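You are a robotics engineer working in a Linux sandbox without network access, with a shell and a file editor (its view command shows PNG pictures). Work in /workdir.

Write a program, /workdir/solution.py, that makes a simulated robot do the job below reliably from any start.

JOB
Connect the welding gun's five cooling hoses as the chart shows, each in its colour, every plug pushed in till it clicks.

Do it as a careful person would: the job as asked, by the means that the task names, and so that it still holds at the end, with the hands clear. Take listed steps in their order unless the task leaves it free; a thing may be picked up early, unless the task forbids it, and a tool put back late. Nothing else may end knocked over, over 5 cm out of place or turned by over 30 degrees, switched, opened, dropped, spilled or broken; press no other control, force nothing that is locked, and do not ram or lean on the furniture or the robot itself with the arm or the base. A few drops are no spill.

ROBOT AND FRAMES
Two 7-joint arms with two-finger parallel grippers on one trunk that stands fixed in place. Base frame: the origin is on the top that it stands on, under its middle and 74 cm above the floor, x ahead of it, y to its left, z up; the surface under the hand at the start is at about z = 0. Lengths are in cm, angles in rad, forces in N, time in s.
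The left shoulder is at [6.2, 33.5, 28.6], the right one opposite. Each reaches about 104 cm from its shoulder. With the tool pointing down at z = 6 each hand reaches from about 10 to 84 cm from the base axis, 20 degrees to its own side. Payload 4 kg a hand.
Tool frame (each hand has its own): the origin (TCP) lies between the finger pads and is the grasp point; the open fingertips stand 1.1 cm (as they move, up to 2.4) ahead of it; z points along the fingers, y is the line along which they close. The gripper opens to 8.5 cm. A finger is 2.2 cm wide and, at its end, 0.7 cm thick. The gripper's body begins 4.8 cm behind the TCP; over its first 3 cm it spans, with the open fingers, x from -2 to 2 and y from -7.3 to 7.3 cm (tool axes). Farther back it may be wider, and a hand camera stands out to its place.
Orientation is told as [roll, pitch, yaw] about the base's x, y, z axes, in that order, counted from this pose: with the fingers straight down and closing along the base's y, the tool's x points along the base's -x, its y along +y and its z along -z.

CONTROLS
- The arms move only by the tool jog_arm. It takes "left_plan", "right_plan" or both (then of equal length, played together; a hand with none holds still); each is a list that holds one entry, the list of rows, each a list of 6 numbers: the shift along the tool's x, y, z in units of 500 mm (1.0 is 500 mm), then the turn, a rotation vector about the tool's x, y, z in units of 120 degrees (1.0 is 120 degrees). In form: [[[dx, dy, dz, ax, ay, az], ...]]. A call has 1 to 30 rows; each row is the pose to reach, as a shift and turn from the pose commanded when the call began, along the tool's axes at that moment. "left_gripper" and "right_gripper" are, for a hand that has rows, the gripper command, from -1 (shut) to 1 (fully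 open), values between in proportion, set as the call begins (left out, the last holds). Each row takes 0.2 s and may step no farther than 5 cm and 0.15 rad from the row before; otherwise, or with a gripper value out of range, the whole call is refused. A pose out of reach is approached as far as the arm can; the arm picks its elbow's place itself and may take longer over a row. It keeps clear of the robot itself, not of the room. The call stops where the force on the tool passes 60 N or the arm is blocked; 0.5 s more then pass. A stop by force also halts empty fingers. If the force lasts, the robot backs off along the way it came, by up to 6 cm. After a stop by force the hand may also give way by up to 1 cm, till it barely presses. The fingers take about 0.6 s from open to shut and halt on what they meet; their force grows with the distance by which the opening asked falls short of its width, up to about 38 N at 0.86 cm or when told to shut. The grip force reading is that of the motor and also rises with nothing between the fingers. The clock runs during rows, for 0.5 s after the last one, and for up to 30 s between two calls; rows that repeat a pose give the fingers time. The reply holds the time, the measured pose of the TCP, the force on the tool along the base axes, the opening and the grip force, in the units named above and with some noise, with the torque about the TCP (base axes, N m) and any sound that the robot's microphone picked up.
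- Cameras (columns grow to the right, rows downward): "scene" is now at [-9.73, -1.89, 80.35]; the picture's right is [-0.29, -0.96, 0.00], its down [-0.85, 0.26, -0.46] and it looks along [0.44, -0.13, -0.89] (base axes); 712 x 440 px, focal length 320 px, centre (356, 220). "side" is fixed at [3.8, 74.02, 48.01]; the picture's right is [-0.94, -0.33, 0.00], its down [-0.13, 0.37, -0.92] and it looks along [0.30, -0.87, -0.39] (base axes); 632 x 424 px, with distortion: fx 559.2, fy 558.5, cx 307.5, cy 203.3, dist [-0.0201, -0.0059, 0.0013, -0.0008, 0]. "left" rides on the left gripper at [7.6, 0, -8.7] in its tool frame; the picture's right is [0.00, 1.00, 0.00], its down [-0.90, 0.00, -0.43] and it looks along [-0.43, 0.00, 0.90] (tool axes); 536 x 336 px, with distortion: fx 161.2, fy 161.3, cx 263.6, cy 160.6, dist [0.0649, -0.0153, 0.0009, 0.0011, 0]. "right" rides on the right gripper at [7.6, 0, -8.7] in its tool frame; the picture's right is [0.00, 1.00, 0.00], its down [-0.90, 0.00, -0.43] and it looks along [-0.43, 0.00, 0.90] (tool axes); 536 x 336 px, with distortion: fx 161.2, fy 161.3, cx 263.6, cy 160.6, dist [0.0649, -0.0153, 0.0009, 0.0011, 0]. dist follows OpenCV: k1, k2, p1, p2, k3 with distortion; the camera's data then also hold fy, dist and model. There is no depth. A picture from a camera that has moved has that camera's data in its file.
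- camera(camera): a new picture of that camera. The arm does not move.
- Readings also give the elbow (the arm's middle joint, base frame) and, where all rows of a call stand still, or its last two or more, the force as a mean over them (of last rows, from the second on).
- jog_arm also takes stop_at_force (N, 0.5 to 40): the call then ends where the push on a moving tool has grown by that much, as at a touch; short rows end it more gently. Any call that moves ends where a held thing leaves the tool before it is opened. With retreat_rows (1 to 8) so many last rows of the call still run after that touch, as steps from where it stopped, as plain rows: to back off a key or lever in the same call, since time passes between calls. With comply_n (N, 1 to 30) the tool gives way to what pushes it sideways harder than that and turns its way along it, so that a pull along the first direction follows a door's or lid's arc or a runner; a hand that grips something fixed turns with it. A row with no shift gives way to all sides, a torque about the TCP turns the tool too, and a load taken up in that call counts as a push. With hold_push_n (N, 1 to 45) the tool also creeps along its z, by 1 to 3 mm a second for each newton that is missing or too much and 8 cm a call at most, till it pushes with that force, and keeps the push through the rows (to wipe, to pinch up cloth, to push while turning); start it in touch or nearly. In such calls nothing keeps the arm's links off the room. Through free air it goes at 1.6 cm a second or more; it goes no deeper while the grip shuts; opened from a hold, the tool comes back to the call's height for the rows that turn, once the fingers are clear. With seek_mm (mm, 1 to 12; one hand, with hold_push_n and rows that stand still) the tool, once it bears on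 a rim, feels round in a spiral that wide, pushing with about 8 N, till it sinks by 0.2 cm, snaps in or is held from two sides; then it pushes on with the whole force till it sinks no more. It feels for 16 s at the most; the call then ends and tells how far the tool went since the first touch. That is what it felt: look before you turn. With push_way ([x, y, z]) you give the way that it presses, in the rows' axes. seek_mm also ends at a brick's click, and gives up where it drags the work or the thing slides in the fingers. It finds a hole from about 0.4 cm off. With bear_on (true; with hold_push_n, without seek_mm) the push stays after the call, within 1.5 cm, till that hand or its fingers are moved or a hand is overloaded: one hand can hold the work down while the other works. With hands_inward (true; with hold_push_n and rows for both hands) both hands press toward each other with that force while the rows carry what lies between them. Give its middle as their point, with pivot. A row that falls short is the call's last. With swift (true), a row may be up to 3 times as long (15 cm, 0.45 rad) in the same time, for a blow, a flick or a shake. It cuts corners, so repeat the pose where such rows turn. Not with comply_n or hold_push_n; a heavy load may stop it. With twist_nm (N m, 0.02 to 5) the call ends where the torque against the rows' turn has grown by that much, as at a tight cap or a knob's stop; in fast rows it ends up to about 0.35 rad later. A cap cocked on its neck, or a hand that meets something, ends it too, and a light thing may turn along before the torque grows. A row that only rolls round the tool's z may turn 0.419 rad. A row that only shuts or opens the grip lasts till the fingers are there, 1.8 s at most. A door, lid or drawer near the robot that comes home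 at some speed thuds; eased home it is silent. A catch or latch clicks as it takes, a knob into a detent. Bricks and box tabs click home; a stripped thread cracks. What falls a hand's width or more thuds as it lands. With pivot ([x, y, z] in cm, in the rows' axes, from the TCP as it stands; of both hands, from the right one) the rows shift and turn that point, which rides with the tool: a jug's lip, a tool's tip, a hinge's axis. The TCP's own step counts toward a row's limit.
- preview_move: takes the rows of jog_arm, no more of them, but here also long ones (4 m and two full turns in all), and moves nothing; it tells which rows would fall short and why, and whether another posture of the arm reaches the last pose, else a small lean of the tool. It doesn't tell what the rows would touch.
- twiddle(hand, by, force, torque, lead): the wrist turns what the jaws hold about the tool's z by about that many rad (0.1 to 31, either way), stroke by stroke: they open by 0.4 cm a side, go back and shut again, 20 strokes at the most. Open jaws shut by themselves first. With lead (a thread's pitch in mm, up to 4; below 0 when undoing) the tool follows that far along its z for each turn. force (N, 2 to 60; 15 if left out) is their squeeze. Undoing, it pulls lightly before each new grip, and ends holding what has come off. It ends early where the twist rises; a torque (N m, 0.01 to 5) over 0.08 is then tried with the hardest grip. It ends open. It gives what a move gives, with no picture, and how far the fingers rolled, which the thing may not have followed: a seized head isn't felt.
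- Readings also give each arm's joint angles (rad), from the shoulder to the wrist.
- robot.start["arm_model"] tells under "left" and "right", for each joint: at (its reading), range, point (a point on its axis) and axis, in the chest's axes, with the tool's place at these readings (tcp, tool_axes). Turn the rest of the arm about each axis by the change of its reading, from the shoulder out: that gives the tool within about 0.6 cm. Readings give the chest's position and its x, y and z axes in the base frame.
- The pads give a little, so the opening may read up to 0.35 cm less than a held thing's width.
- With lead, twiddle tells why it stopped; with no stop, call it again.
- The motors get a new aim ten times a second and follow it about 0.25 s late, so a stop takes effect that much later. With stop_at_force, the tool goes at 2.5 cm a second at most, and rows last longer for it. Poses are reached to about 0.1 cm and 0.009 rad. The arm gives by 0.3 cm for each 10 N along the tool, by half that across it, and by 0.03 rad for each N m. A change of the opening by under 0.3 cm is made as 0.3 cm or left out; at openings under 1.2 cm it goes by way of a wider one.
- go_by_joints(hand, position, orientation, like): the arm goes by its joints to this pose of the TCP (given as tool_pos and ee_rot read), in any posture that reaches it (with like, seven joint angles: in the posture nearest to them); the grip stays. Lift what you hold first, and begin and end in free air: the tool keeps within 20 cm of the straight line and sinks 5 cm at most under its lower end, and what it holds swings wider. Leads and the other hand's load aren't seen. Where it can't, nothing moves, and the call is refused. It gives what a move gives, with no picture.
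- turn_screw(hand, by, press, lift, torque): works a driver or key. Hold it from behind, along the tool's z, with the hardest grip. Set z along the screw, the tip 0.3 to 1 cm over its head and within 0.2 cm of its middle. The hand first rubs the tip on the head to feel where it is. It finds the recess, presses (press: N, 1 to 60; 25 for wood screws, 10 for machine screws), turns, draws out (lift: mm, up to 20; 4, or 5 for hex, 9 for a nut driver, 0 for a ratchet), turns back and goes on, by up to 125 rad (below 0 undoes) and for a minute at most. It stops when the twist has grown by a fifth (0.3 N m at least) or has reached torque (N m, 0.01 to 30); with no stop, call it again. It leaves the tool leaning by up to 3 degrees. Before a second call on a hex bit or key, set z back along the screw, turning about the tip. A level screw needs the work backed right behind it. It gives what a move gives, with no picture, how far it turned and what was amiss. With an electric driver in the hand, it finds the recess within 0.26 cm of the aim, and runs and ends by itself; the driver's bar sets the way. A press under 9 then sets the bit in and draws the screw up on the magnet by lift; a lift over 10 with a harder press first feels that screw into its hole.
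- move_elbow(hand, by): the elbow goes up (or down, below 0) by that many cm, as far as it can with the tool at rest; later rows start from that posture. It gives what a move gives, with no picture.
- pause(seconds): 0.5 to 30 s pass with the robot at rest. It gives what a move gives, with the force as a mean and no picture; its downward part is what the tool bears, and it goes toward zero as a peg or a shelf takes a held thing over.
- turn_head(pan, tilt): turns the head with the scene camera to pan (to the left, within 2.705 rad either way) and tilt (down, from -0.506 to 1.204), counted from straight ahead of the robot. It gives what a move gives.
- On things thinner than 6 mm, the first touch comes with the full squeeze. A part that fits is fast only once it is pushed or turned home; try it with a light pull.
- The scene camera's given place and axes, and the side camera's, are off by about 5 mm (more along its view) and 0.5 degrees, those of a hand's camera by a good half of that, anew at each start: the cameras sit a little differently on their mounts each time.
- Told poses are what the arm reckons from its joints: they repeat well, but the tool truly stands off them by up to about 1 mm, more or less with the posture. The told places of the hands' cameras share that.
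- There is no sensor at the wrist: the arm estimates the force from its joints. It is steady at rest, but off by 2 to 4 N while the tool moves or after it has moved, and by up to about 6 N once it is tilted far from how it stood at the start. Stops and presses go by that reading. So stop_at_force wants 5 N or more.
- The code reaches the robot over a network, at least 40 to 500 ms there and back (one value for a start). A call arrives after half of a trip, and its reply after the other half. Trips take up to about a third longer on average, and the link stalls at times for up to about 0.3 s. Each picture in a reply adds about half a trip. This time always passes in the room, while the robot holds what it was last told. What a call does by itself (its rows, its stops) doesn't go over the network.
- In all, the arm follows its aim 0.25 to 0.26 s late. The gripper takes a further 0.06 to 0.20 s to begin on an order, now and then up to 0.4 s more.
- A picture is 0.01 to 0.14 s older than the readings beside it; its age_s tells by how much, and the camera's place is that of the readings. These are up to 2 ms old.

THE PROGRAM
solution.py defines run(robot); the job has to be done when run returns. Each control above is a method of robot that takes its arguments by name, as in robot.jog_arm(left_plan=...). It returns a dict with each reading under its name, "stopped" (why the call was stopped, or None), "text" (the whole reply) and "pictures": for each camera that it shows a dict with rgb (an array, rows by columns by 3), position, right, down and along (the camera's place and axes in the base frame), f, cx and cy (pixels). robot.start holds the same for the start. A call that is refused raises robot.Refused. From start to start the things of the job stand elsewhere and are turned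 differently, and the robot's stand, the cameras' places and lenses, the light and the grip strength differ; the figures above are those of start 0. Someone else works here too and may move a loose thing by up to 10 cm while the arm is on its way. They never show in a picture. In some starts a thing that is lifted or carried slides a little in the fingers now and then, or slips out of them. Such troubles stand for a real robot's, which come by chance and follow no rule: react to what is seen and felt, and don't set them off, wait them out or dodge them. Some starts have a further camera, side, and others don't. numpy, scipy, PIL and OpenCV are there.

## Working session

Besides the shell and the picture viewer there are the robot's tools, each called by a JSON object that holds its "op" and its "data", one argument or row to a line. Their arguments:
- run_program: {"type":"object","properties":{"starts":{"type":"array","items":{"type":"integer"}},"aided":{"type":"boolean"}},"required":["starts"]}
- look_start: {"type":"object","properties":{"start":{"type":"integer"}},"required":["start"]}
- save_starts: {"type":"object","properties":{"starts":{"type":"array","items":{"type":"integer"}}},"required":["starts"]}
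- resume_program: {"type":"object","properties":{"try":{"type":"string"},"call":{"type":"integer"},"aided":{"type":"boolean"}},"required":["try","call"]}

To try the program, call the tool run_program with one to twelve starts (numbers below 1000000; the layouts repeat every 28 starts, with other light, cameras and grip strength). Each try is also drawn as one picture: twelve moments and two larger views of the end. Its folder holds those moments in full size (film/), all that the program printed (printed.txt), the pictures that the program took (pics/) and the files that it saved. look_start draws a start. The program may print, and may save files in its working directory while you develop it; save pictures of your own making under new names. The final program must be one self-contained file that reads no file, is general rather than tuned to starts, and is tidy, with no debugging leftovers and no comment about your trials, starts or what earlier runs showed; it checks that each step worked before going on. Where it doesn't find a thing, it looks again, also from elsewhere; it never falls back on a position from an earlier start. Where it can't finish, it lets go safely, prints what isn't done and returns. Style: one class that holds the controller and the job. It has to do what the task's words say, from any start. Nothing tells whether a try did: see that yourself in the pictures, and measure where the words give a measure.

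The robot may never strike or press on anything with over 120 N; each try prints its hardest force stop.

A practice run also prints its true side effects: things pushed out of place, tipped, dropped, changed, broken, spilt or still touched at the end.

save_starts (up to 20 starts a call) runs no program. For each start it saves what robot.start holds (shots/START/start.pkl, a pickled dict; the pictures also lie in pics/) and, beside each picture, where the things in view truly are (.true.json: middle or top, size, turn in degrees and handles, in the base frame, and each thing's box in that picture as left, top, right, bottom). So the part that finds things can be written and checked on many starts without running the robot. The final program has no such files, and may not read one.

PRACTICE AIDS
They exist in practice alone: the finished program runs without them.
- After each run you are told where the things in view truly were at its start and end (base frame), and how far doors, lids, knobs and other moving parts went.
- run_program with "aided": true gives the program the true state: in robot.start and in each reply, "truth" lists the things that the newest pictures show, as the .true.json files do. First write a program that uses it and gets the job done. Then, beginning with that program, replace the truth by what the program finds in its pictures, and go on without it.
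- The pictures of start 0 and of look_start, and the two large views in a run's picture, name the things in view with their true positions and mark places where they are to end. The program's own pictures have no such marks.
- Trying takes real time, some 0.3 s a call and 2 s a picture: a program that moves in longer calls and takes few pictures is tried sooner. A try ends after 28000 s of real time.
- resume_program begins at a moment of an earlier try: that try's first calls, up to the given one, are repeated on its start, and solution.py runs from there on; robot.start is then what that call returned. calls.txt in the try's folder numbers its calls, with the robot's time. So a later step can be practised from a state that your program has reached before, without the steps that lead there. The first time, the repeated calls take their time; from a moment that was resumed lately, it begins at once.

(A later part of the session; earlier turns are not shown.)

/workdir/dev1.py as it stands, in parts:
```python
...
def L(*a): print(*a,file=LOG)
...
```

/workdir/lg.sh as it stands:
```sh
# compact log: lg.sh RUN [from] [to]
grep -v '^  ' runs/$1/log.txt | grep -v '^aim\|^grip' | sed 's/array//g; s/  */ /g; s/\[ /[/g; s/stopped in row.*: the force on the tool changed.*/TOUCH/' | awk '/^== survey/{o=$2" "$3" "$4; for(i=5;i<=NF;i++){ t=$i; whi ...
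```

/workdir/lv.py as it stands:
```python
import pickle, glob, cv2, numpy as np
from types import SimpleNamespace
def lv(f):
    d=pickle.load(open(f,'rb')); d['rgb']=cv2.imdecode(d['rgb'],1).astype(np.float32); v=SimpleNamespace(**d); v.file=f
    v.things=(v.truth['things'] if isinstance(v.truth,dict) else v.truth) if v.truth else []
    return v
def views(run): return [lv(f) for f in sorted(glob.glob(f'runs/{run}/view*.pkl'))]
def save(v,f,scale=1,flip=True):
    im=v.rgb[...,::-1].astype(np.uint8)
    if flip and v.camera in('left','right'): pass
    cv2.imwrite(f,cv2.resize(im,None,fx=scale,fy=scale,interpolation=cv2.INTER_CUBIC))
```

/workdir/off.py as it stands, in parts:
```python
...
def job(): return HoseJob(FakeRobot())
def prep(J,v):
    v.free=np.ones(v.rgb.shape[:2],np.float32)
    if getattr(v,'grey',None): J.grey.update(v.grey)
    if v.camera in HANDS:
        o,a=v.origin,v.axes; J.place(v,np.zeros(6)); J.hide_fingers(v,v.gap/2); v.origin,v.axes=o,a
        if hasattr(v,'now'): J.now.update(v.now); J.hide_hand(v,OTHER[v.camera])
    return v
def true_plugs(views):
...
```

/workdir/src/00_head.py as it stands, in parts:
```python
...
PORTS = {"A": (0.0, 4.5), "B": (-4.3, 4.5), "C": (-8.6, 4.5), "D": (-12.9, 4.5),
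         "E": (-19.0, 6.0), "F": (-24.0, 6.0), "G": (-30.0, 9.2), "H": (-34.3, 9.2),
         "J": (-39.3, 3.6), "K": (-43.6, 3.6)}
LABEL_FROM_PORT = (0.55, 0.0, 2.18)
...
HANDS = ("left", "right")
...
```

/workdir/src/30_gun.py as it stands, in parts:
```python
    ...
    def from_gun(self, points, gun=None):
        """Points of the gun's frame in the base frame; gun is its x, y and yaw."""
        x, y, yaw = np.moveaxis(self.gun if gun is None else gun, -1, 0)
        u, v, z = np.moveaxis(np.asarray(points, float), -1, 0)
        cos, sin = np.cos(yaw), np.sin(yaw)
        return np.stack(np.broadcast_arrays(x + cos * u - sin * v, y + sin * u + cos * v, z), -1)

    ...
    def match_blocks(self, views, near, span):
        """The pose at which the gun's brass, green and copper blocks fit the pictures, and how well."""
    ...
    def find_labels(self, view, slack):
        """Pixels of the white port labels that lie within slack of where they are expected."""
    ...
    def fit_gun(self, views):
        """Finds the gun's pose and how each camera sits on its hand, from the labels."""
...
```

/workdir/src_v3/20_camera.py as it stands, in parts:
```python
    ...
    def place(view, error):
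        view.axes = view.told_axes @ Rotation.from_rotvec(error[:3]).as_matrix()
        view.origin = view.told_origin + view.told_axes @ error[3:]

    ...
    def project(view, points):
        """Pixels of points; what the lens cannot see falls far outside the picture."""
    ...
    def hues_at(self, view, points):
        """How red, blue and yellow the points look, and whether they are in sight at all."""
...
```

```bash
cd /workdir; rm -rf src_v4; cp -r src src_v4; W=210 sh lg.sh 014_start31 | sed 's/ cost / /; s/(.spot., //; s/survey/S/'
```

```text
S0 t=110 view13 r0.00[-26.0,-49.0,0.8]!0.6 y0.61[-5.6,-24.1,1.1]!15.8 !MISS b[-19.9,-10.7,0.8] !MISS b[-24.8,-57.5,0.8] !MISS b[-9.9,4.4,0.8] !MISS b[-12.2,-42.5,0.8]
PLAN connectG right [-5.5 -24.44 0.63] [1.69 -0.16 -0.16] 3.1 2.4 1.6 
TROUBLE the fingers do not hold what they should
S1 t=174 view25 r0.00[-25.9,-49.4,0.8]!1.0 !MISS b[-19.9,-10.7,0.8] !MISS b[-24.8,-57.5,0.8] !MISS b[-9.9,4.4,0.8] !MISS b[-12.2,-42.5,0.8] !MISS y[-5.2,-5.6,0.8] !MISS y[-6.6,-39.5,0.8]
PLAN connectB left [-16.29 3.22 0.51] [1.64 0.11 0. ] 0.5 2.4 1.6 
push B False False
push B False False
push B False False
push B False False
push B False False
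push B False False
push B False False
push B True False
S2 t=317 view42 r0.00[-26.0,-49.2,0.8]!0.8 !MISS b[-20.7,-10.6,0.8] !MISS b[-24.8,-57.5,0.8] !MISS b[-9.7,4.4,0.8] !MISS b[-12.2,-42.5,0.8] !MISS y[-5.2,-5.6,0.8] !MISS y[-6.6,-39.5,0.8] !MISS r[-4.6,-0.2,
PLAN connectB right [-27.73 9.15 0.53] [1.7 0.08 0.08] 3.8 2.4 1.6 
TROUBLE the plug is not where it was seen
S3 t=368 view54 r0.80[-27.7,9.4,1.1]!pair r0.69[-4.6,-0.2,1.0]!pair !MISS b[-20.7,-10.6,0.8] !MISS b[-24.8,-57.5,0.8] !MISS b[-9.7,4.4,0.8] !MISS b[-12.2,-42.5,0.8] !MISS y[-5.2,-5.6,0.8] !MISS y[-6.6,-39.
PLAN connectK left [-4.69 -0.33 0.44] [0.91 0.3 0. ] 2.9 2.4 1.6 
push K False False
push K False False
push K False False
push K False False
push K False False
push K False False
push K False False
push K False False
push K False False
push K False False
push K False False
push K False False
push K False False
push K False False
push K False False
push K False False
push K False False
push K False False
TROUBLE the plug did not enter
S4 t=561 view72 b0.80[-10.4,4.4,1.0]!lone !MISS b[-20.7,-11.0,0.8] !MISS b[-26.3,-57.7,0.8] !MISS b[-12.2,-42.6,0.8] !MISS y[-5.2,-5.6,0.8] !MISS y[-6.6,-39.5,0.8] !MISS r[-27.4,7.5,0.8] !MISS r[-30.4,-50.
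PLAN connectD left [-10.44 4.11 0.45] [1.55 0.06 0. ] 0.4 2.4 1.6 
push D False False
push D False False
push D False False
push D False False
push D False False
push D False False
push D False False
push D False False
push D False False
push D False False
push D False False
push D False False
push D False False
push D False False
push D False False
push D False False
push D True False
S5 t=738 view89 !MISS b[-21.8,-10.9,0.8] !MISS b[-26.3,-57.7,0.8] !MISS b[-2.5,-9.1,1.0] !MISS b[-17.4,-47.3,0.8] !MISS y[-4.9,-5.6,0.8] !MISS y[-6.5,-39.5,0.8] !MISS r[-27.4,7.5,0.8] !MISS r[-30.4,-50.3,0
S6 t=776 view89 y0.83[-4.9,-5.6,1.0]!lone !MISS b[-21.8,-10.9,0.8] !MISS b[-26.3,-57.7,0.8] !MISS b[-2.5,-9.1,1.0] !MISS b[-17.4,-47.3,0.8] !MISS y[-6.5,-39.5,0.8] !MISS r[-27.4,7.5,0.8] !MISS r[-30.4,-50.
PLAN connectF left [-4.91 -5.93 0.48] [1.55 -0.01 -0.08] 3.3 2.4 1.6 
push F False False
push F False False
push F False False
push F True False
S7 t=883 view113 r0.00[-30.1,-52.1,0.8]!1.3 r0.00[-31.2,-50.2,0.8]!0.8 b0.81[-8.2,-7.6,1.0]!pair b0.69[-21.9,-11.1,1.1]!pair y0.68[-22.9,-46.9,1.1]!0.9 !MISS b[-26.3,-57.8,0.8] !MISS b[-24.4,-50.4,0.8]
PLAN connectF left [-2.78 -18.59 0.68] [0.7 0.41 0. ] 3.0 2.4 1.6 
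push F False False
push F False False
push F True False
S8 t=980 view127 r0.00[-30.1,-52.0,0.8]!1.3 b0.00[-25.7,-49.1,0.8]!2.2 y0.68[-23.1,-47.5,1.1]!1.0 !MISS b[-21.9,-11.0,0.8] !MISS b[-26.4,-57.8,0.8] !MISS r[-27.4,7.5,0.8] !MISS r[-30.4,-50.2,0.8]
PLAN connectF left [-4.18 -18.4 0.76] [0.73 0.3 0. ] 1.9 2.4 1.6 
push F False False
push F True False
S9 t=1068 view141 r0.85[-8.6,1.0,0.9]!pair r0.00[-30.2,-50.8,0.8]!0.7!pair r0.00[-29.3,-49.9,4.4]!3.8 y0.65[-23.0,-46.6,1.1]!1.0 !MISS b[-21.9,-11.0,0.8] !MISS b[-26.4,-57.8,0.8] !MISS b[-8.6,-8.0,0.8] !MI
PLAN connectF left [-2.72 -18.39 0.72] [0.79 0.46 -0.08] 3.3 2.4 1.6 
push F False False
push F False False
push F False False
push F False False
push F False False
push F False False
push F False False
push F False False
push F False False
push F False False
push F False False
push F False False
push F True False
S10 t=1221 view158 r0.85[-8.6,1.0,0.9]!pair r0.00[-29.8,-51.1,0.8]!1.1!pair b0.79[-9.0,-8.3,1.0]!pair b0.69[-22.0,-11.0,1.0]!pair y0.68[-23.1,-47.4,1.1]!0.9 !MISS b[-26.4,-57.8,0.8] !MISS b[-24.7,-51.6,0.8
PLAN connectJ right [-21.96 -11.34 0.54] [1.56 -0.03 0. ] 0.9 2.4 1.6 
TROUBLE the plug is not where it was seen
S11 t=1271 view170 r0.84[-8.6,1.0,0.9]!pair r0.00[-29.8,-51.2,0.8]!1.2!pair y0.68[-23.1,-47.4,1.1]!0.9 !MISS b[-21.9,-11.0,0.8] !MISS b[-26.4,-57.8,0.8] !MISS b[-8.9,-8.3,0.8] !MISS b[-24.7,-51.6,0.8] !MIS
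PLAN connectB left [-8.7 0.88 0.33] [1.19 0.21 0. ] 0.4 2.4 1.6 
push B False False
push B False False
push B False False
push B False False
push B False False
push B True True
S12 t=1389 view187 B r0.00[-28.4,-51.7,1.0]!0.8 y0.69[-23.1,-47.3,1.0]!0.9 !MISS b[-21.9,-11.0,0.8] !MISS b[-26.4,-57.8,0.8] !MISS b[-9.4,-8.0,0.8] !MISS b[-24.7,-51.4,0.8] !MISS r[-27.5,8.3,0.8] !MISS r[-
PLAN shiftK right [-27.3 -46.95 0.72] [1.34 -0.6 0. ] 7.1 2.4 0.76 ([-16.13, -50.14, 0.92]), ([1.27, -0.6 , 0. ]))
GLIDE FAILED right [21.23, -28.46, 0.72, 1.34, -0.6, 0.0] TOUCH
S13 t=1450 view197 B b0.74[-8.8,-7.6,1.0]!pair b0.69[-21.5,-9.8,1.2]!pair !MISS b[-28.3,-56.3,0.8] !MISS b[-25.9,-51.3,0.8] !MISS y[-2.3,-19.4,1.0] !MISS y[-22.4,-46.8,0.8] !MISS r[-27.5,8.3,0.8] !MISS r[-
PLAN connectK right [-16.67 -53.32 0.76] [-1.59 -0.31 -0.08] 1.5 2.4 1.6 
TROUBLE the plug has slid too far in the fingers
GLIDE FAILED right [37.4, -35.06, 0.78, -1.55, 0.45, 0.0] TOUCH
S14 t=1524 view212 B b0.00[-25.8,-52.4,0.8]!1.0 !MISS b[-21.5,-9.7,0.8] !MISS b[-28.3,-56.3,0.8] !MISS y[-2.5,-19.2,1.0] !MISS y[-21.8,-47.0,0.8] !MISS r[-27.5,8.3,0.8] !MISS r[-30.2,-49.4,0.8]
PLAN shiftK right [-11.51 -50.39 0.1 ] [-1.54 0. 0. ] 7.4 2.4 0.76 ([-7.58, -48.29, 0.3 ]), ([-0.98, 0. , 0. ]))
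S15 t=1583 view222 B r0.00[-5.8,-50.8,0.8]!0.7 b0.00[-25.4,-52.3,0.8]!0.9 !MISS b[-21.5,-9.7,0.8] !MISS b[-28.3,-56.3,0.8] !MISS y[-2.5,-19.2,1.0] !MISS y[-21.8,-47.1,0.8] !MISS r[-27.5,8.3,0.8] !MISS r[-3
PLAN shiftK right [-7.76 -47.68 0.1 ] [-1. 0. 0.] 4.7 2.4 0.76 ([-11.7 , -49.78, 0.3 ]), ([-1.56, 0. , 0. ]))
S16 t=1639 view232 B r0.00[-11.6,-53.7,0.8]!0.5 b0.00[-25.6,-52.1,0.8]!0.7 !MISS b[-21.5,-9.7,0.8] !MISS b[-28.3,-56.3,0.8] !MISS y[-2.5,-19.1,1.0] !MISS y[-21.8,-47.0,0.8] !MISS r[-27.5,8.3,0.8] !MISS r[-
PLAN connectD left [-6.11 -8.96 0.36] [1.2 0.19 0. ] 0.5 2.4 1.6 
push D False False
push D False False
push D False False
push D False False
push D False False
push D False False
push D False False
push D False False
push D False False
push D False False
push D False False
push D False False
push D False False
push D False False
push D False False
push D False False
push D True False
S17 t=1824 view249 B!pair r0.80[-27.5,8.4,0.9]!pair !MISS b[-21.5,-9.7,0.8] !MISS b[-28.3,-56.3,0.8] !MISS b[-6.1,-6.3,0.8] !MISS b[-25.8,-48.2,0.8] !MISS y[-2.5,-19.1,1.0] !MISS y[-21.8,-47.0,0.8] !MISS r
PLAN connectK right [-27.5 7.66 0.43] [1.67 0.01 0.08] 4.5 2.4 1.6 
TROUBLE the plug is not where it was seen
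S18 t=1877 view261 B!pair r0.79[-27.5,8.4,0.9]!pair y0.61[-22.6,-47.6,1.1]!1.0 !MISS b[-21.5,-9.7,0.8] !MISS b[-28.3,-56.3,0.8] !MISS b[-6.1,-6.3,0.8] !MISS b[-25.8,-48.2,0.8] !MISS r[-30.2,-49.4,0.8] !MIS
PLAN shiftK right [-27. 3.56 0.53] [1.69 0.2 0. ] 8.0 2.4 0.76 ([-35.35, -4.11, 0.52]), ([2.39, 0.2 , 0. ]))
S19 t=1944 view271 B!pair r0.73[-38.2,1.2,0.9]!pair y0.60[-22.6,-47.7,1.2]!1.0 !MISS b[-21.5,-9.7,0.8] !MISS b[-28.3,-56.3,0.8] !MISS b[-6.1,-6.3,0.8] !MISS b[-25.8,-48.2,0.8] !MISS r[-31.4,-53.0,0.8] !MIS
PLAN connectK right [-38. 1.08 0.41] [2.22 0.16 -0.08] 3.0 2.4 1.6 
TROUBLE the plug is not where it was seen
S20 t=2002 view283 B r0.00[-8.0,-45.5,28.9]!29.5 !MISS b[-21.5,-9.7,0.8] !MISS b[-28.3,-56.3,0.8] !MISS b[-6.1,-6.3,0.8] !MISS b[-25.8,-48.2,0.8] !MISS y[-2.5,-19.1,1.0] !MISS y[-21.8,-47.0,0.8] !MISS r[-3
PLAN shiftK left [-8.41 -34.24 21.24] [-1.22 0.2 0. ] 11.4 2.4 0.76 ([-20.28, -31.19, 0.52]), ([-1.39, 0.2 , 0. ]))
TROUBLE the fingers do not hold what they should
S21 t=2052 view294 B!pair r0.73[-38.2,1.2,0.9]!pair !MISS b[-21.5,-9.7,0.8] !MISS b[-28.3,-56.3,0.8] !MISS b[-6.1,-6.3,0.8] !MISS b[-25.8,-48.2,0.8] !MISS y[-2.5,-19.1,1.0] !MISS y[-21.8,-47.0,0.8] !MISS r
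PLAN shiftK left [-36.15 -1.53 0.53] [-0.93 -0.4 0. ] 6.2 2.4 0.76 ([-38.9 , -2.86, 0.73]), ([-0.65, -0.4 , 0. ]))
S22 t=2113 view304 B r0.00[-7.9,-46.5,28.9]!29.3 y0.60[-22.6,-47.6,1.2]!1.0 !MISS b[-21.5,-9.7,0.8] !MISS b[-28.3,-56.3,0.8] !MISS b[-6.1,-6.3,0.8] !MISS b[-25.8,-48.2,0.8] !MISS r[-40.4,0.8,0.8] !MISS r[-
PLAN connectG right [-22.52 -47.5 0.68] [-2.06 0.25 0. ] 3.0 2.4 1.6 
push G True False
S23 t=2195 view318 B r0.00[-11.3,-52.9,0.8]!0.7 !MISS b[-21.5,-9.7,0.8] !MISS b[-28.3,-56.3,0.8] !MISS b[-8.4,-4.8,0.8] !MISS b[-25.4,-48.6,0.8] !MISS y[-10.8,-11.9,0.9] !MISS y[-6.8,-43.1,0.8] !MISS r[-40
PLAN shiftK right [-11.96 -43.46 0.1 ] [-1.43 0. 0. ] 9.2 2.4 0.76 ([-10.7 , -42.02, 0.3 ]), ([-1.05, 0. , 0. ]))
S24 t=2248 view328 B!pair r0.72[-40.5,0.8,0.9]!pair !MISS b[-21.5,-9.7,0.8] !MISS b[-28.3,-56.3,0.8] !MISS b[-9.5,-4.5,0.8] !MISS b[-25.4,-48.5,0.8] !MISS y[-12.0,-11.3,0.9] !MISS y[-6.8,-41.8,0.8] !MISS r
PLAN shiftK left [-40.6 0.95 0.72] [-0.93 -0.6 0. ] 5.3 2.4 1.6 ([-33.63, 0.01, 1.05]), ([-1.38, -0.75, 0. ]))
S25 t=2309 view338 B r0.00[-6.2,-49.6,0.8]!1.4 !MISS b[-21.5,-9.7,0.8] !MISS b[-28.3,-56.3,0.8] !MISS b[-9.5,-4.5,0.8] !MISS b[-25.4,-48.5,0.8] !MISS y[-12.0,-11.3,0.9] !MISS y[-6.8,-41.8,0.8] !MISS r[-33.
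PLAN shiftK right [-8.18 -46.45 0.1 ] [-1.01 0. 0. ] 4.7 2.4 0.76 ([-12.94, -46.84, 0.3 ]), ([-1.16, 0. , 0. ]))
S26 t=2362 view348 B r0.00[-11.4,-51.0,0.8]!0.7 !MISS b[-21.5,-9.7,0.8] !MISS b[-28.3,-56.3,0.8] !MISS b[-9.6,-4.5,0.8] !MISS b[-25.4,-48.6,0.8] !MISS y[-12.0,-11.3,1.0] !MISS y[-9.7,-41.9,0.8] !MISS r[-33
PLAN shiftK right [-13.04 -47.75 0.1 ] [-1.18 0. 0. ] 6.8 2.4 0.76 ([-7.24, -48.96, 0.3 ]), ([-1.44, 0. , 0. ]))
S27 t=2418 view358 B!pair r0.75[-33.7,-0.1,1.0]!pair !MISS b[-21.5,-9.7,0.8] !MISS b[-28.3,-56.3,0.8] !MISS b[-9.2,-4.6,0.8] !MISS b[-25.3,-48.8,0.9] !MISS y[-11.0,-12.2,0.9] !MISS y[-5.2,-43.8,0.8] !MISS 
PLAN connectK right [-33.59 -0.34 0.43] [1.9 0.1 0. ] 2.8 2.4 1.6 
TROUBLE the plug is not where it was seen
S28 t=2473 view370 B r0.00[-6.7,-51.6,0.8]!1.6 !MISS b[-21.5,-9.7,0.8] !MISS b[-28.3,-56.3,0.8] !MISS b[-9.2,-4.6,0.8] !MISS b[-25.3,-48.8,0.9] !MISS y[-11.0,-12.2,0.9] !MISS y[-5.2,-43.8,0.8] !MISS r[-33.
PLAN shiftK right [-7.77 -48.09 0.1 ] [-1.26 0. 0. ] 5.6 2.4 0.76 ([-14.59, -42.95, 0.3 ]), ([-0.59, 0. , 0. ]))
GLIDE FAILED right [33.94, -24.44, 0.3, -0.59, 0.0, 0.0] TOUCH
S29 t=2530 view380 B r0.54[-20.0,-51.6,1.1]!0.5 !MISS b[-21.5,-9.7,0.8] !MISS b[-28.3,-56.3,0.8] !MISS b[-10.0,-4.0,0.9] !MISS b[-25.4,-47.4,0.8] !MISS y[-12.9,-11.2,0.9] !MISS y[-16.2,-42.1,0.8] !MISS r[-
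PLAN shiftK right [-19.98 -51.36 0.72] [-1.49 -0.6 0. ] 4.5 2.4 1.6 ([-6.59, -52.53, 0.49]), ([-1.34, -0.14, 0. ]))
S30 t=2590 view390 B r0.00[-6.9,-51.0,0.8]!1.6 !MISS b[-21.5,-9.7,0.8] !MISS b[-28.3,-56.3,0.8] !MISS b[-9.6,-4.9,0.8] !MISS b[-25.3,-49.2,0.9] !MISS r[-33.6,-0.1,0.8] !MISS r[-30.9,-56.8,0.8]
PLAN connectG right [-7.41 -43.09 0.58] [-0.93 0.45 0. ] 1.0 2.4 1.6 
GLIDE FAILED right [40.76, -24.43, 0.27, -0.91, 0.16, 0.0] TOUCH
push G True True
S31 t=2670 view404 B y0.67[-18.1,-22.2,1.0]!9.1 y0.67[-18.3,-24.3,2.4]!11.3 !MISS b[-21.5,-9.7,0.8] !MISS b[-28.3,-56.3,0.8] !MISS b[-9.8,-4.7,0.8] !MISS b[-25.6,-48.5,0.8] !MISS y[-1.4,-30.0,9.2] !MISS r[
```

```bash
cd /workdir; cat > t_cal.py <<'EOF'
from off import *
import glob
for run in sys.argv[1:]:
    V=[]
    for f in sorted(glob.glob(f'runs/{run}/view*.pkl')):
        v=lv(f)
        if v.tag: after=v; break
        V.append(v)
    J=job(); sc=[v for v in V if v.camera=='scene']; H=[v for v in V if v.camera!='scene']
    for v in sc: prep(J,v); J.gun,s=J.match_blocks([v],(50,10,0),(24,42,0.3))
    print(run,'scene',J.gun,round(float(s),2),'final',after.gun,len(H))
    for v in H: prep(J,v); J.place(v,np.zeros(6))
    for n in range(6,len(H)+1,6):
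        J.gun,s=J.match_blocks(H[:n],J.gun,(4.5,3,0.05)); g0=J.gun.copy(); ok=J.fit_gun(H[:n])
        print('  blocks',g0,round(float(s),2),'fit',J.gun,ok,[len(v.labels) for v in H[:n]],'mount',*[np.r_[100*J.mount[h][:3],J.mount[h][3:]] for h in HANDS])
EOF
python3 t_cal.py 014_start{28,29,30,31,32,34,36,37,38,39,40,41} 013_start{10,12}
```

```text
014_start28 scene [49.5  14.25 -0.01] 0.96 final [48.51 13.48 -0.  ] 6
  blocks [48.   13.75  0.01] 0.32 fit [48.51 13.48 -0.  ] True [4, 5, 3, 3, 2, 3] mount [ 0.44  0.29  0.31  0.1  -0.14 -0.29] [ 0.21  0.04 -0.04  0.24 -0.23 -0.43]
014_start29 scene [49.  8. -0.] 0.94 final [48.37  8.5   0.  ] 6
  blocks [48.    8.5   0.02] 0.33 fit [48.37  8.5   0.  ] True [3, 5, 3, 3, 2, 3] mount [ 0.04  0.09  0.67  0.01  0.11 -0.43] [-0.03  0.   -0.57 -0.01  0.08  0.36]
014_start30 scene [43.    3.5  -0.01] 0.89 final [43.53  3.51 -0.  ] 18
  blocks [43.75  3.5   0.01] 0.32 fit [43.52  3.51  0.  ] False [4, 4, 4, 3, 0, 3] mount [-0.19  0.36 -0.04 -0.12  0.15  0.26] [-0.34 -0.31  0.26 -0.08  0.28  0.42]
  blocks [43.77  3.51  0.  ] 0.27 fit [43.52  3.5   0.  ] False [4, 4, 4, 3, 0, 3, 4, 0, 3, 0, 0, 1] mount [-0.19  0.41  0.07 -0.15  0.15  0.26] [-0.15 -0.47  0.3  -0.03  0.3   0.43]
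  blocks [43.77  3.5   0.  ] 0.3 fit [43.53  3.51 -0.  ] True [4, 4, 4, 3, 0, 3, 4, 0, 3, 0, 0, 1, 3, 6, 3, 2, 2, 3] mount [-0.17  0.43  0.05 -0.15  0.14  0.26] [-0.17 -0.41  0.32 -0.05  0.3   0.44]
014_start31 scene [48.75 18.    0.01] 0.96 final [48.45 18.54  0.  ] 12
  blocks [48.75 17.5   0.05] 0.33 fit [48.42 18.54  0.  ] False [4, 4, 4, 1, 0, 2] mount [-0.25  0.3   0.18 -0.18  0.6   0.82] [  0.38   0.26 -10.69   1.17   1.36  -0.24]
  blocks [48.67 18.54  0.  ] 0.29 fit [48.42 18.53  0.  ] True [4, 4, 4, 3, 2, 3, 1, 4, 4, 0, 4, 3] mount [-0.31  0.23  0.23 -0.17  0.58  0.82] [-0.04 -0.12 -0.22  0.32 -0.28 -0.34]
014_start32 scene [48.25  7.75  0.02] 0.94 final [48.46  8.61  0.  ] 6
  blocks [49.    8.5   0.01] 0.32 fit [48.46  8.61  0.  ] True [4, 4, 4, 3, 2, 3] mount [ 0.02  0.   -0.88 -0.23  0.15  0.43] [-0.34  0.12  0.63  0.31 -0.1   0.61]
014_start34 scene [48.5  18.25  0.01] 0.94 final [48.47 18.51  0.  ] 6
  blocks [47.75 18.5   0.04] 0.31 fit [48.47 18.51  0.  ] True [4, 5, 3, 3, 2, 3] mount [-0.19  0.29 -0.54  0.12  0.05 -0.59] [-0.34  0.63  0.26  0.35  0.31 -0.1 ]
014_start36 scene [51.   -7.25 -0.  ] 0.95 final [48.51 -6.41  0.  ] 6
  blocks [48.25 -6.75  0.01] 0.33 fit [48.51 -6.41  0.  ] True [3, 6, 3, 3, 3, 3] mount [ 0.27  0.01  0.22 -0.06 -0.27 -0.31] [-0.13  0.17 -0.34  0.05  0.39  0.01]
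014_start37 scene [49.25 13.5   0.01] 0.95 final [48.49 13.49 -0.  ] 6
  blocks [48.25 13.75  0.02] 0.34 fit [48.49 13.49 -0.  ] True [4, 5, 3, 3, 2, 3] mount [-0.13 -0.28  0.3   0.03 -0.03 -0.4 ] [ 0.01  0.01 -0.63  0.11  0.21  0.41]
014_start38 scene [39.5  9.  -0. ] 0.97 final [38.46  8.55  0.  ] 12
  blocks [38.25  8.75  0.02] 0.28 fit [38.45  8.54  0.  ] False [4, 4, 3, 3, 0, 3] mount [-0.24  0.05  0.21  0.1   0.14 -0.17] [ 0.09 -0.26 -0.2   0.23 -0.1   0.04]
  blocks [38.2   8.79  0.01] 0.25 fit [38.46  8.55  0.  ] True [4, 4, 3, 3, 0, 3, 4, 1, 4, 1, 0, 2] mount [-0.24 -0.02  0.28  0.13  0.13 -0.19] [ 0.08 -0.15 -0.18  0.2  -0.1   0.03]
014_start39 scene [40.75  8.75  0.05] 0.9 final [43.45  8.44  0.  ] 12
  blocks [43.75  8.75 -0.01] 0.28 fit [43.47  8.43  0.  ] False [4, 4, 4, 3, 0, 3] mount [-0.11  0.08 -0.61 -0.    0.13  0.31] [-0.47  0.3   0.31 -0.2  -0.08 -0.21]
  blocks [43.72  8.43  0.  ] 0.26 fit [43.45  8.44  0.  ] True [4, 4, 4, 3, 0, 3, 4, 0, 3, 1, 0, 3] mount [-0.22 -0.01 -0.67  0.03  0.12  0.31] [-0.33  0.36  0.21 -0.22 -0.05 -0.2 ]
014_start40 scene [38. 14. -0.] 0.97 final [38.49 13.6  -0.  ] 12
  blocks [38.75 13.75  0.01] 0.27 fit [38.46 13.6   0.  ] False [4, 3, 4, 3, 0, 3] mount [-0.31  0.19  0.4   0.04 -0.19  0.23] [-0.33 -0.03 -0.24 -0.27 -0.18  0.28]
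  blocks [38.71 13.6   0.  ] 0.25 fit [38.49 13.6   0.  ] True [4, 3, 4, 3, 0, 3, 4, 0, 3, 2, 0, 3] mount [-0.22  0.34  0.42 -0.01 -0.17  0.22] [-0.66  0.01 -0.2  -0.28 -0.24  0.24]
014_start41 scene [49.  14.5 -0. ] 0.93 final [48.5 13.5  0. ] 6
  blocks [49.  13.5 -0. ] 0.33 fit [48.5 13.5  0. ] True [4, 4, 3, 2, 3, 3] mount [ 0.07 -0.14  0.07 -0.18 -0.16  0.07] [-0.17  0.23 -0.58  0.11  0.38  0.12]
013_start10 scene [37.75  9.25  0.01] 0.92 final [38.54  8.46 -0.  ] 12
  blocks [38.75  8.75 -0.01] 0.25 fit [38.5  8.5 -0. ] False [4, 3, 3, 3, 0, 3] mount [ 0.23 -0.53 -0.03  0.39 -0.25 -0.01] [-0.   -0.58  0.05  0.05  0.   -0.38]
  blocks [38.75  8.5  -0.  ] 0.24 fit [38.54  8.46 -0.  ] True [4, 3, 3, 3, 0, 3, 4, 1, 4, 1, 0, 2] mount [ 0.24 -0.45  0.16  0.36 -0.27 -0.05] [-0.14 -0.27  0.28 -0.04 -0.03 -0.36]
013_start12 scene [38.   14.25  0.01] 0.92 final [38.5  13.46 -0.  ] 12
  blocks [38.5 13.5 -0. ] 0.26 fit [38.49 13.46 -0.  ] False [4, 3, 3, 3, 0, 3] mount [ 0.15 -0.29 -0.03  0.27 -0.01 -0.11] [ 0.42 -0.31  0.34 -0.04 -0.16 -0.33]
  blocks [38.49 13.71 -0.  ] 0.25 fit [38.49 13.46 -0.  ] True [4, 3, 3, 3, 0, 3, 4, 1, 4, 2, 0, 3] mount [ 0.01 -0.42 -0.02  0.31 -0.03 -0.12] [ 0.52 -0.07  0.36 -0.11 -0.15 -0.32]
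```

```bash
cd /workdir; cat > t_ov.py <<'EOF'
from off import *
run=sys.argv[1]; ns=list(map(int,sys.argv[2:])); J=job(); ims=[]
for n in ns:
    v=lv(f'runs/{run}/view{n:03d}.pkl'); J.gun=v.gun; prep(J,v); J.hues_at(v,np.zeros((1,3))); print(n,v.camera,v.grey,v.rgb.mean((0,1)))
    im=cv2.resize(v.rgb[...,::-1].astype(np.uint8),None,fx=1.7,fy=1.7,interpolation=cv2.INTER_CUBIC)
    h=v.hues; hm=np.dstack([h[...,1],h[...,2],h[...,0]+h[...,2]]).clip(0,1)*255; hm=cv2.resize(hm.astype(np.uint8),None,fx=1.7,fy=1.7)
    for t in true_plugs([v]):
        c=(J.project(v,t.at)+0.5)*1.7-0.5
        for i in (im,hm): cv2.circle(i,tuple(np.int32(c*8).tolist()),8,(255,255,255),-1,cv2.LINE_AA,3)
    ims.append(np.hstack([im,hm]))
cv2.imwrite('v/a.png',np.vstack(ims))
EOF
python3 t_ov.py 014_start31 14 19
```

```text
14 right {'scene': array([ 0.04, -0.03], dtype=float32), 'left': array([0.01, 0.01], dtype=float32), 'right': array([-0.02,  0.  ], dtype=float32)} [79.02 77.38 71.3 ]
19 left {'scene': array([ 0.04, -0.03], dtype=float32), 'left': array([0.01, 0.01], dtype=float32), 'right': array([-0.02,  0.  ], dtype=float32)} [93.78 89.6  84.94]
```

View /workdir/v/a.png

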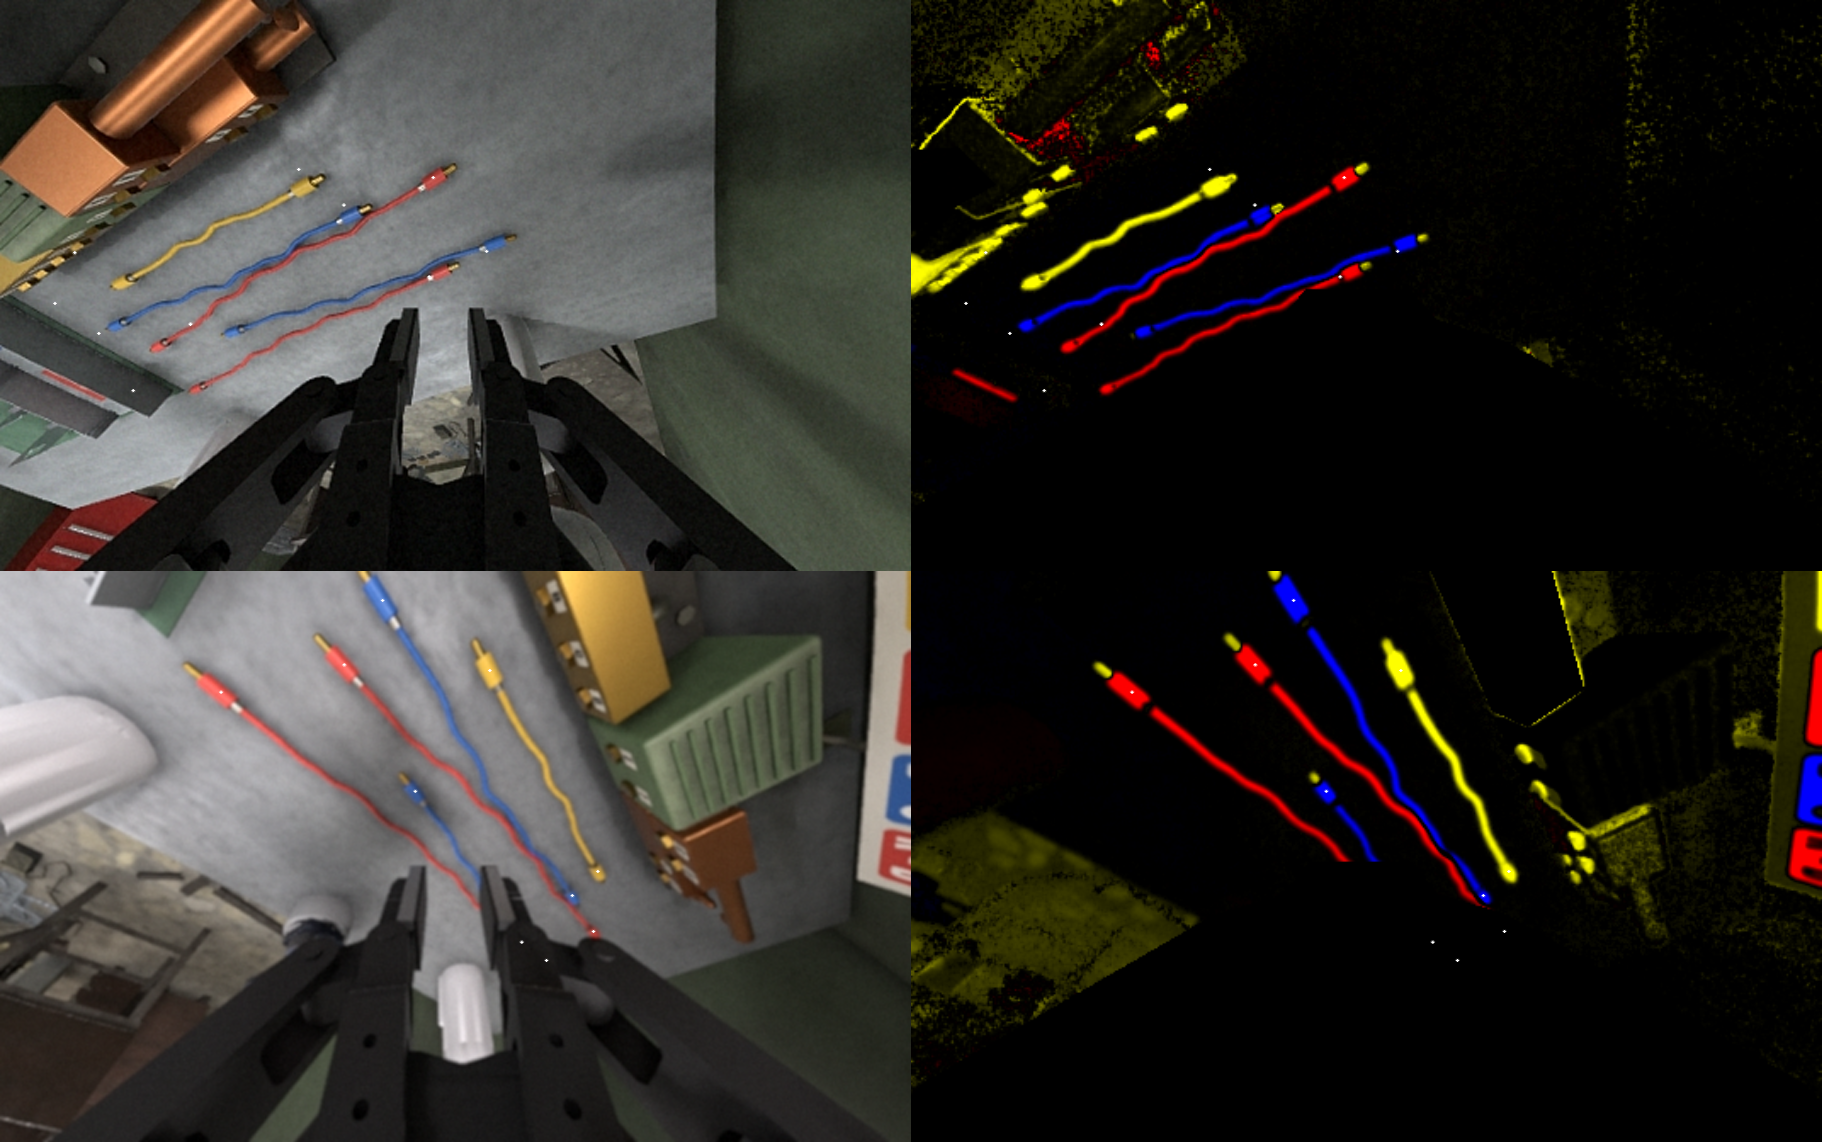

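```bash
cd /workdir; cat > t_lab.py <<'EOF'
from off import *
import glob
run=sys.argv[1]; first=int(sys.argv[2]) if len(sys.argv)>2 else 1
V=[lv(f'runs/{run}/view{n:03d}.pkl') for n in range(first,first+6)]; J=job(); J.gun=lv(f'runs/{run}/view030.pkl').gun; ims=[]
for v in V:
    prep(J,v); J.place(v,np.zeros(6)); L=J.find_labels(v,2.0)
    im=cv2.resize(v.rgb[...,::-1].astype(np.uint8),None,fx=1.6,fy=1.6,interpolation=cv2.INTER_CUBIC)
    for name in PORTS:
        c=(J.project(v,J.from_gun(np.add([0.0,*PORTS[name]],LABEL_FROM_PORT)))+0.5)*1.6-0.5
        cv2.circle(im,tuple(np.int32(np.clip(c,-999,1999)*8).tolist()),10,(255,0,255),-1,cv2.LINE_AA,3)
        if name in L: cv2.circle(im,tuple(np.int32(((L[name]+0.5)*1.6-0.5)*8).tolist()),90,(0,255,0),1,cv2.LINE_AA,3)
    ims.append(im)
cv2.imwrite('v/a.png',np.vstack([np.hstack([ims[i],ims[i+3]]) for i in range(3)]))
EOF
python3 t_lab.py 014_start31
```

```text
(no output)
```

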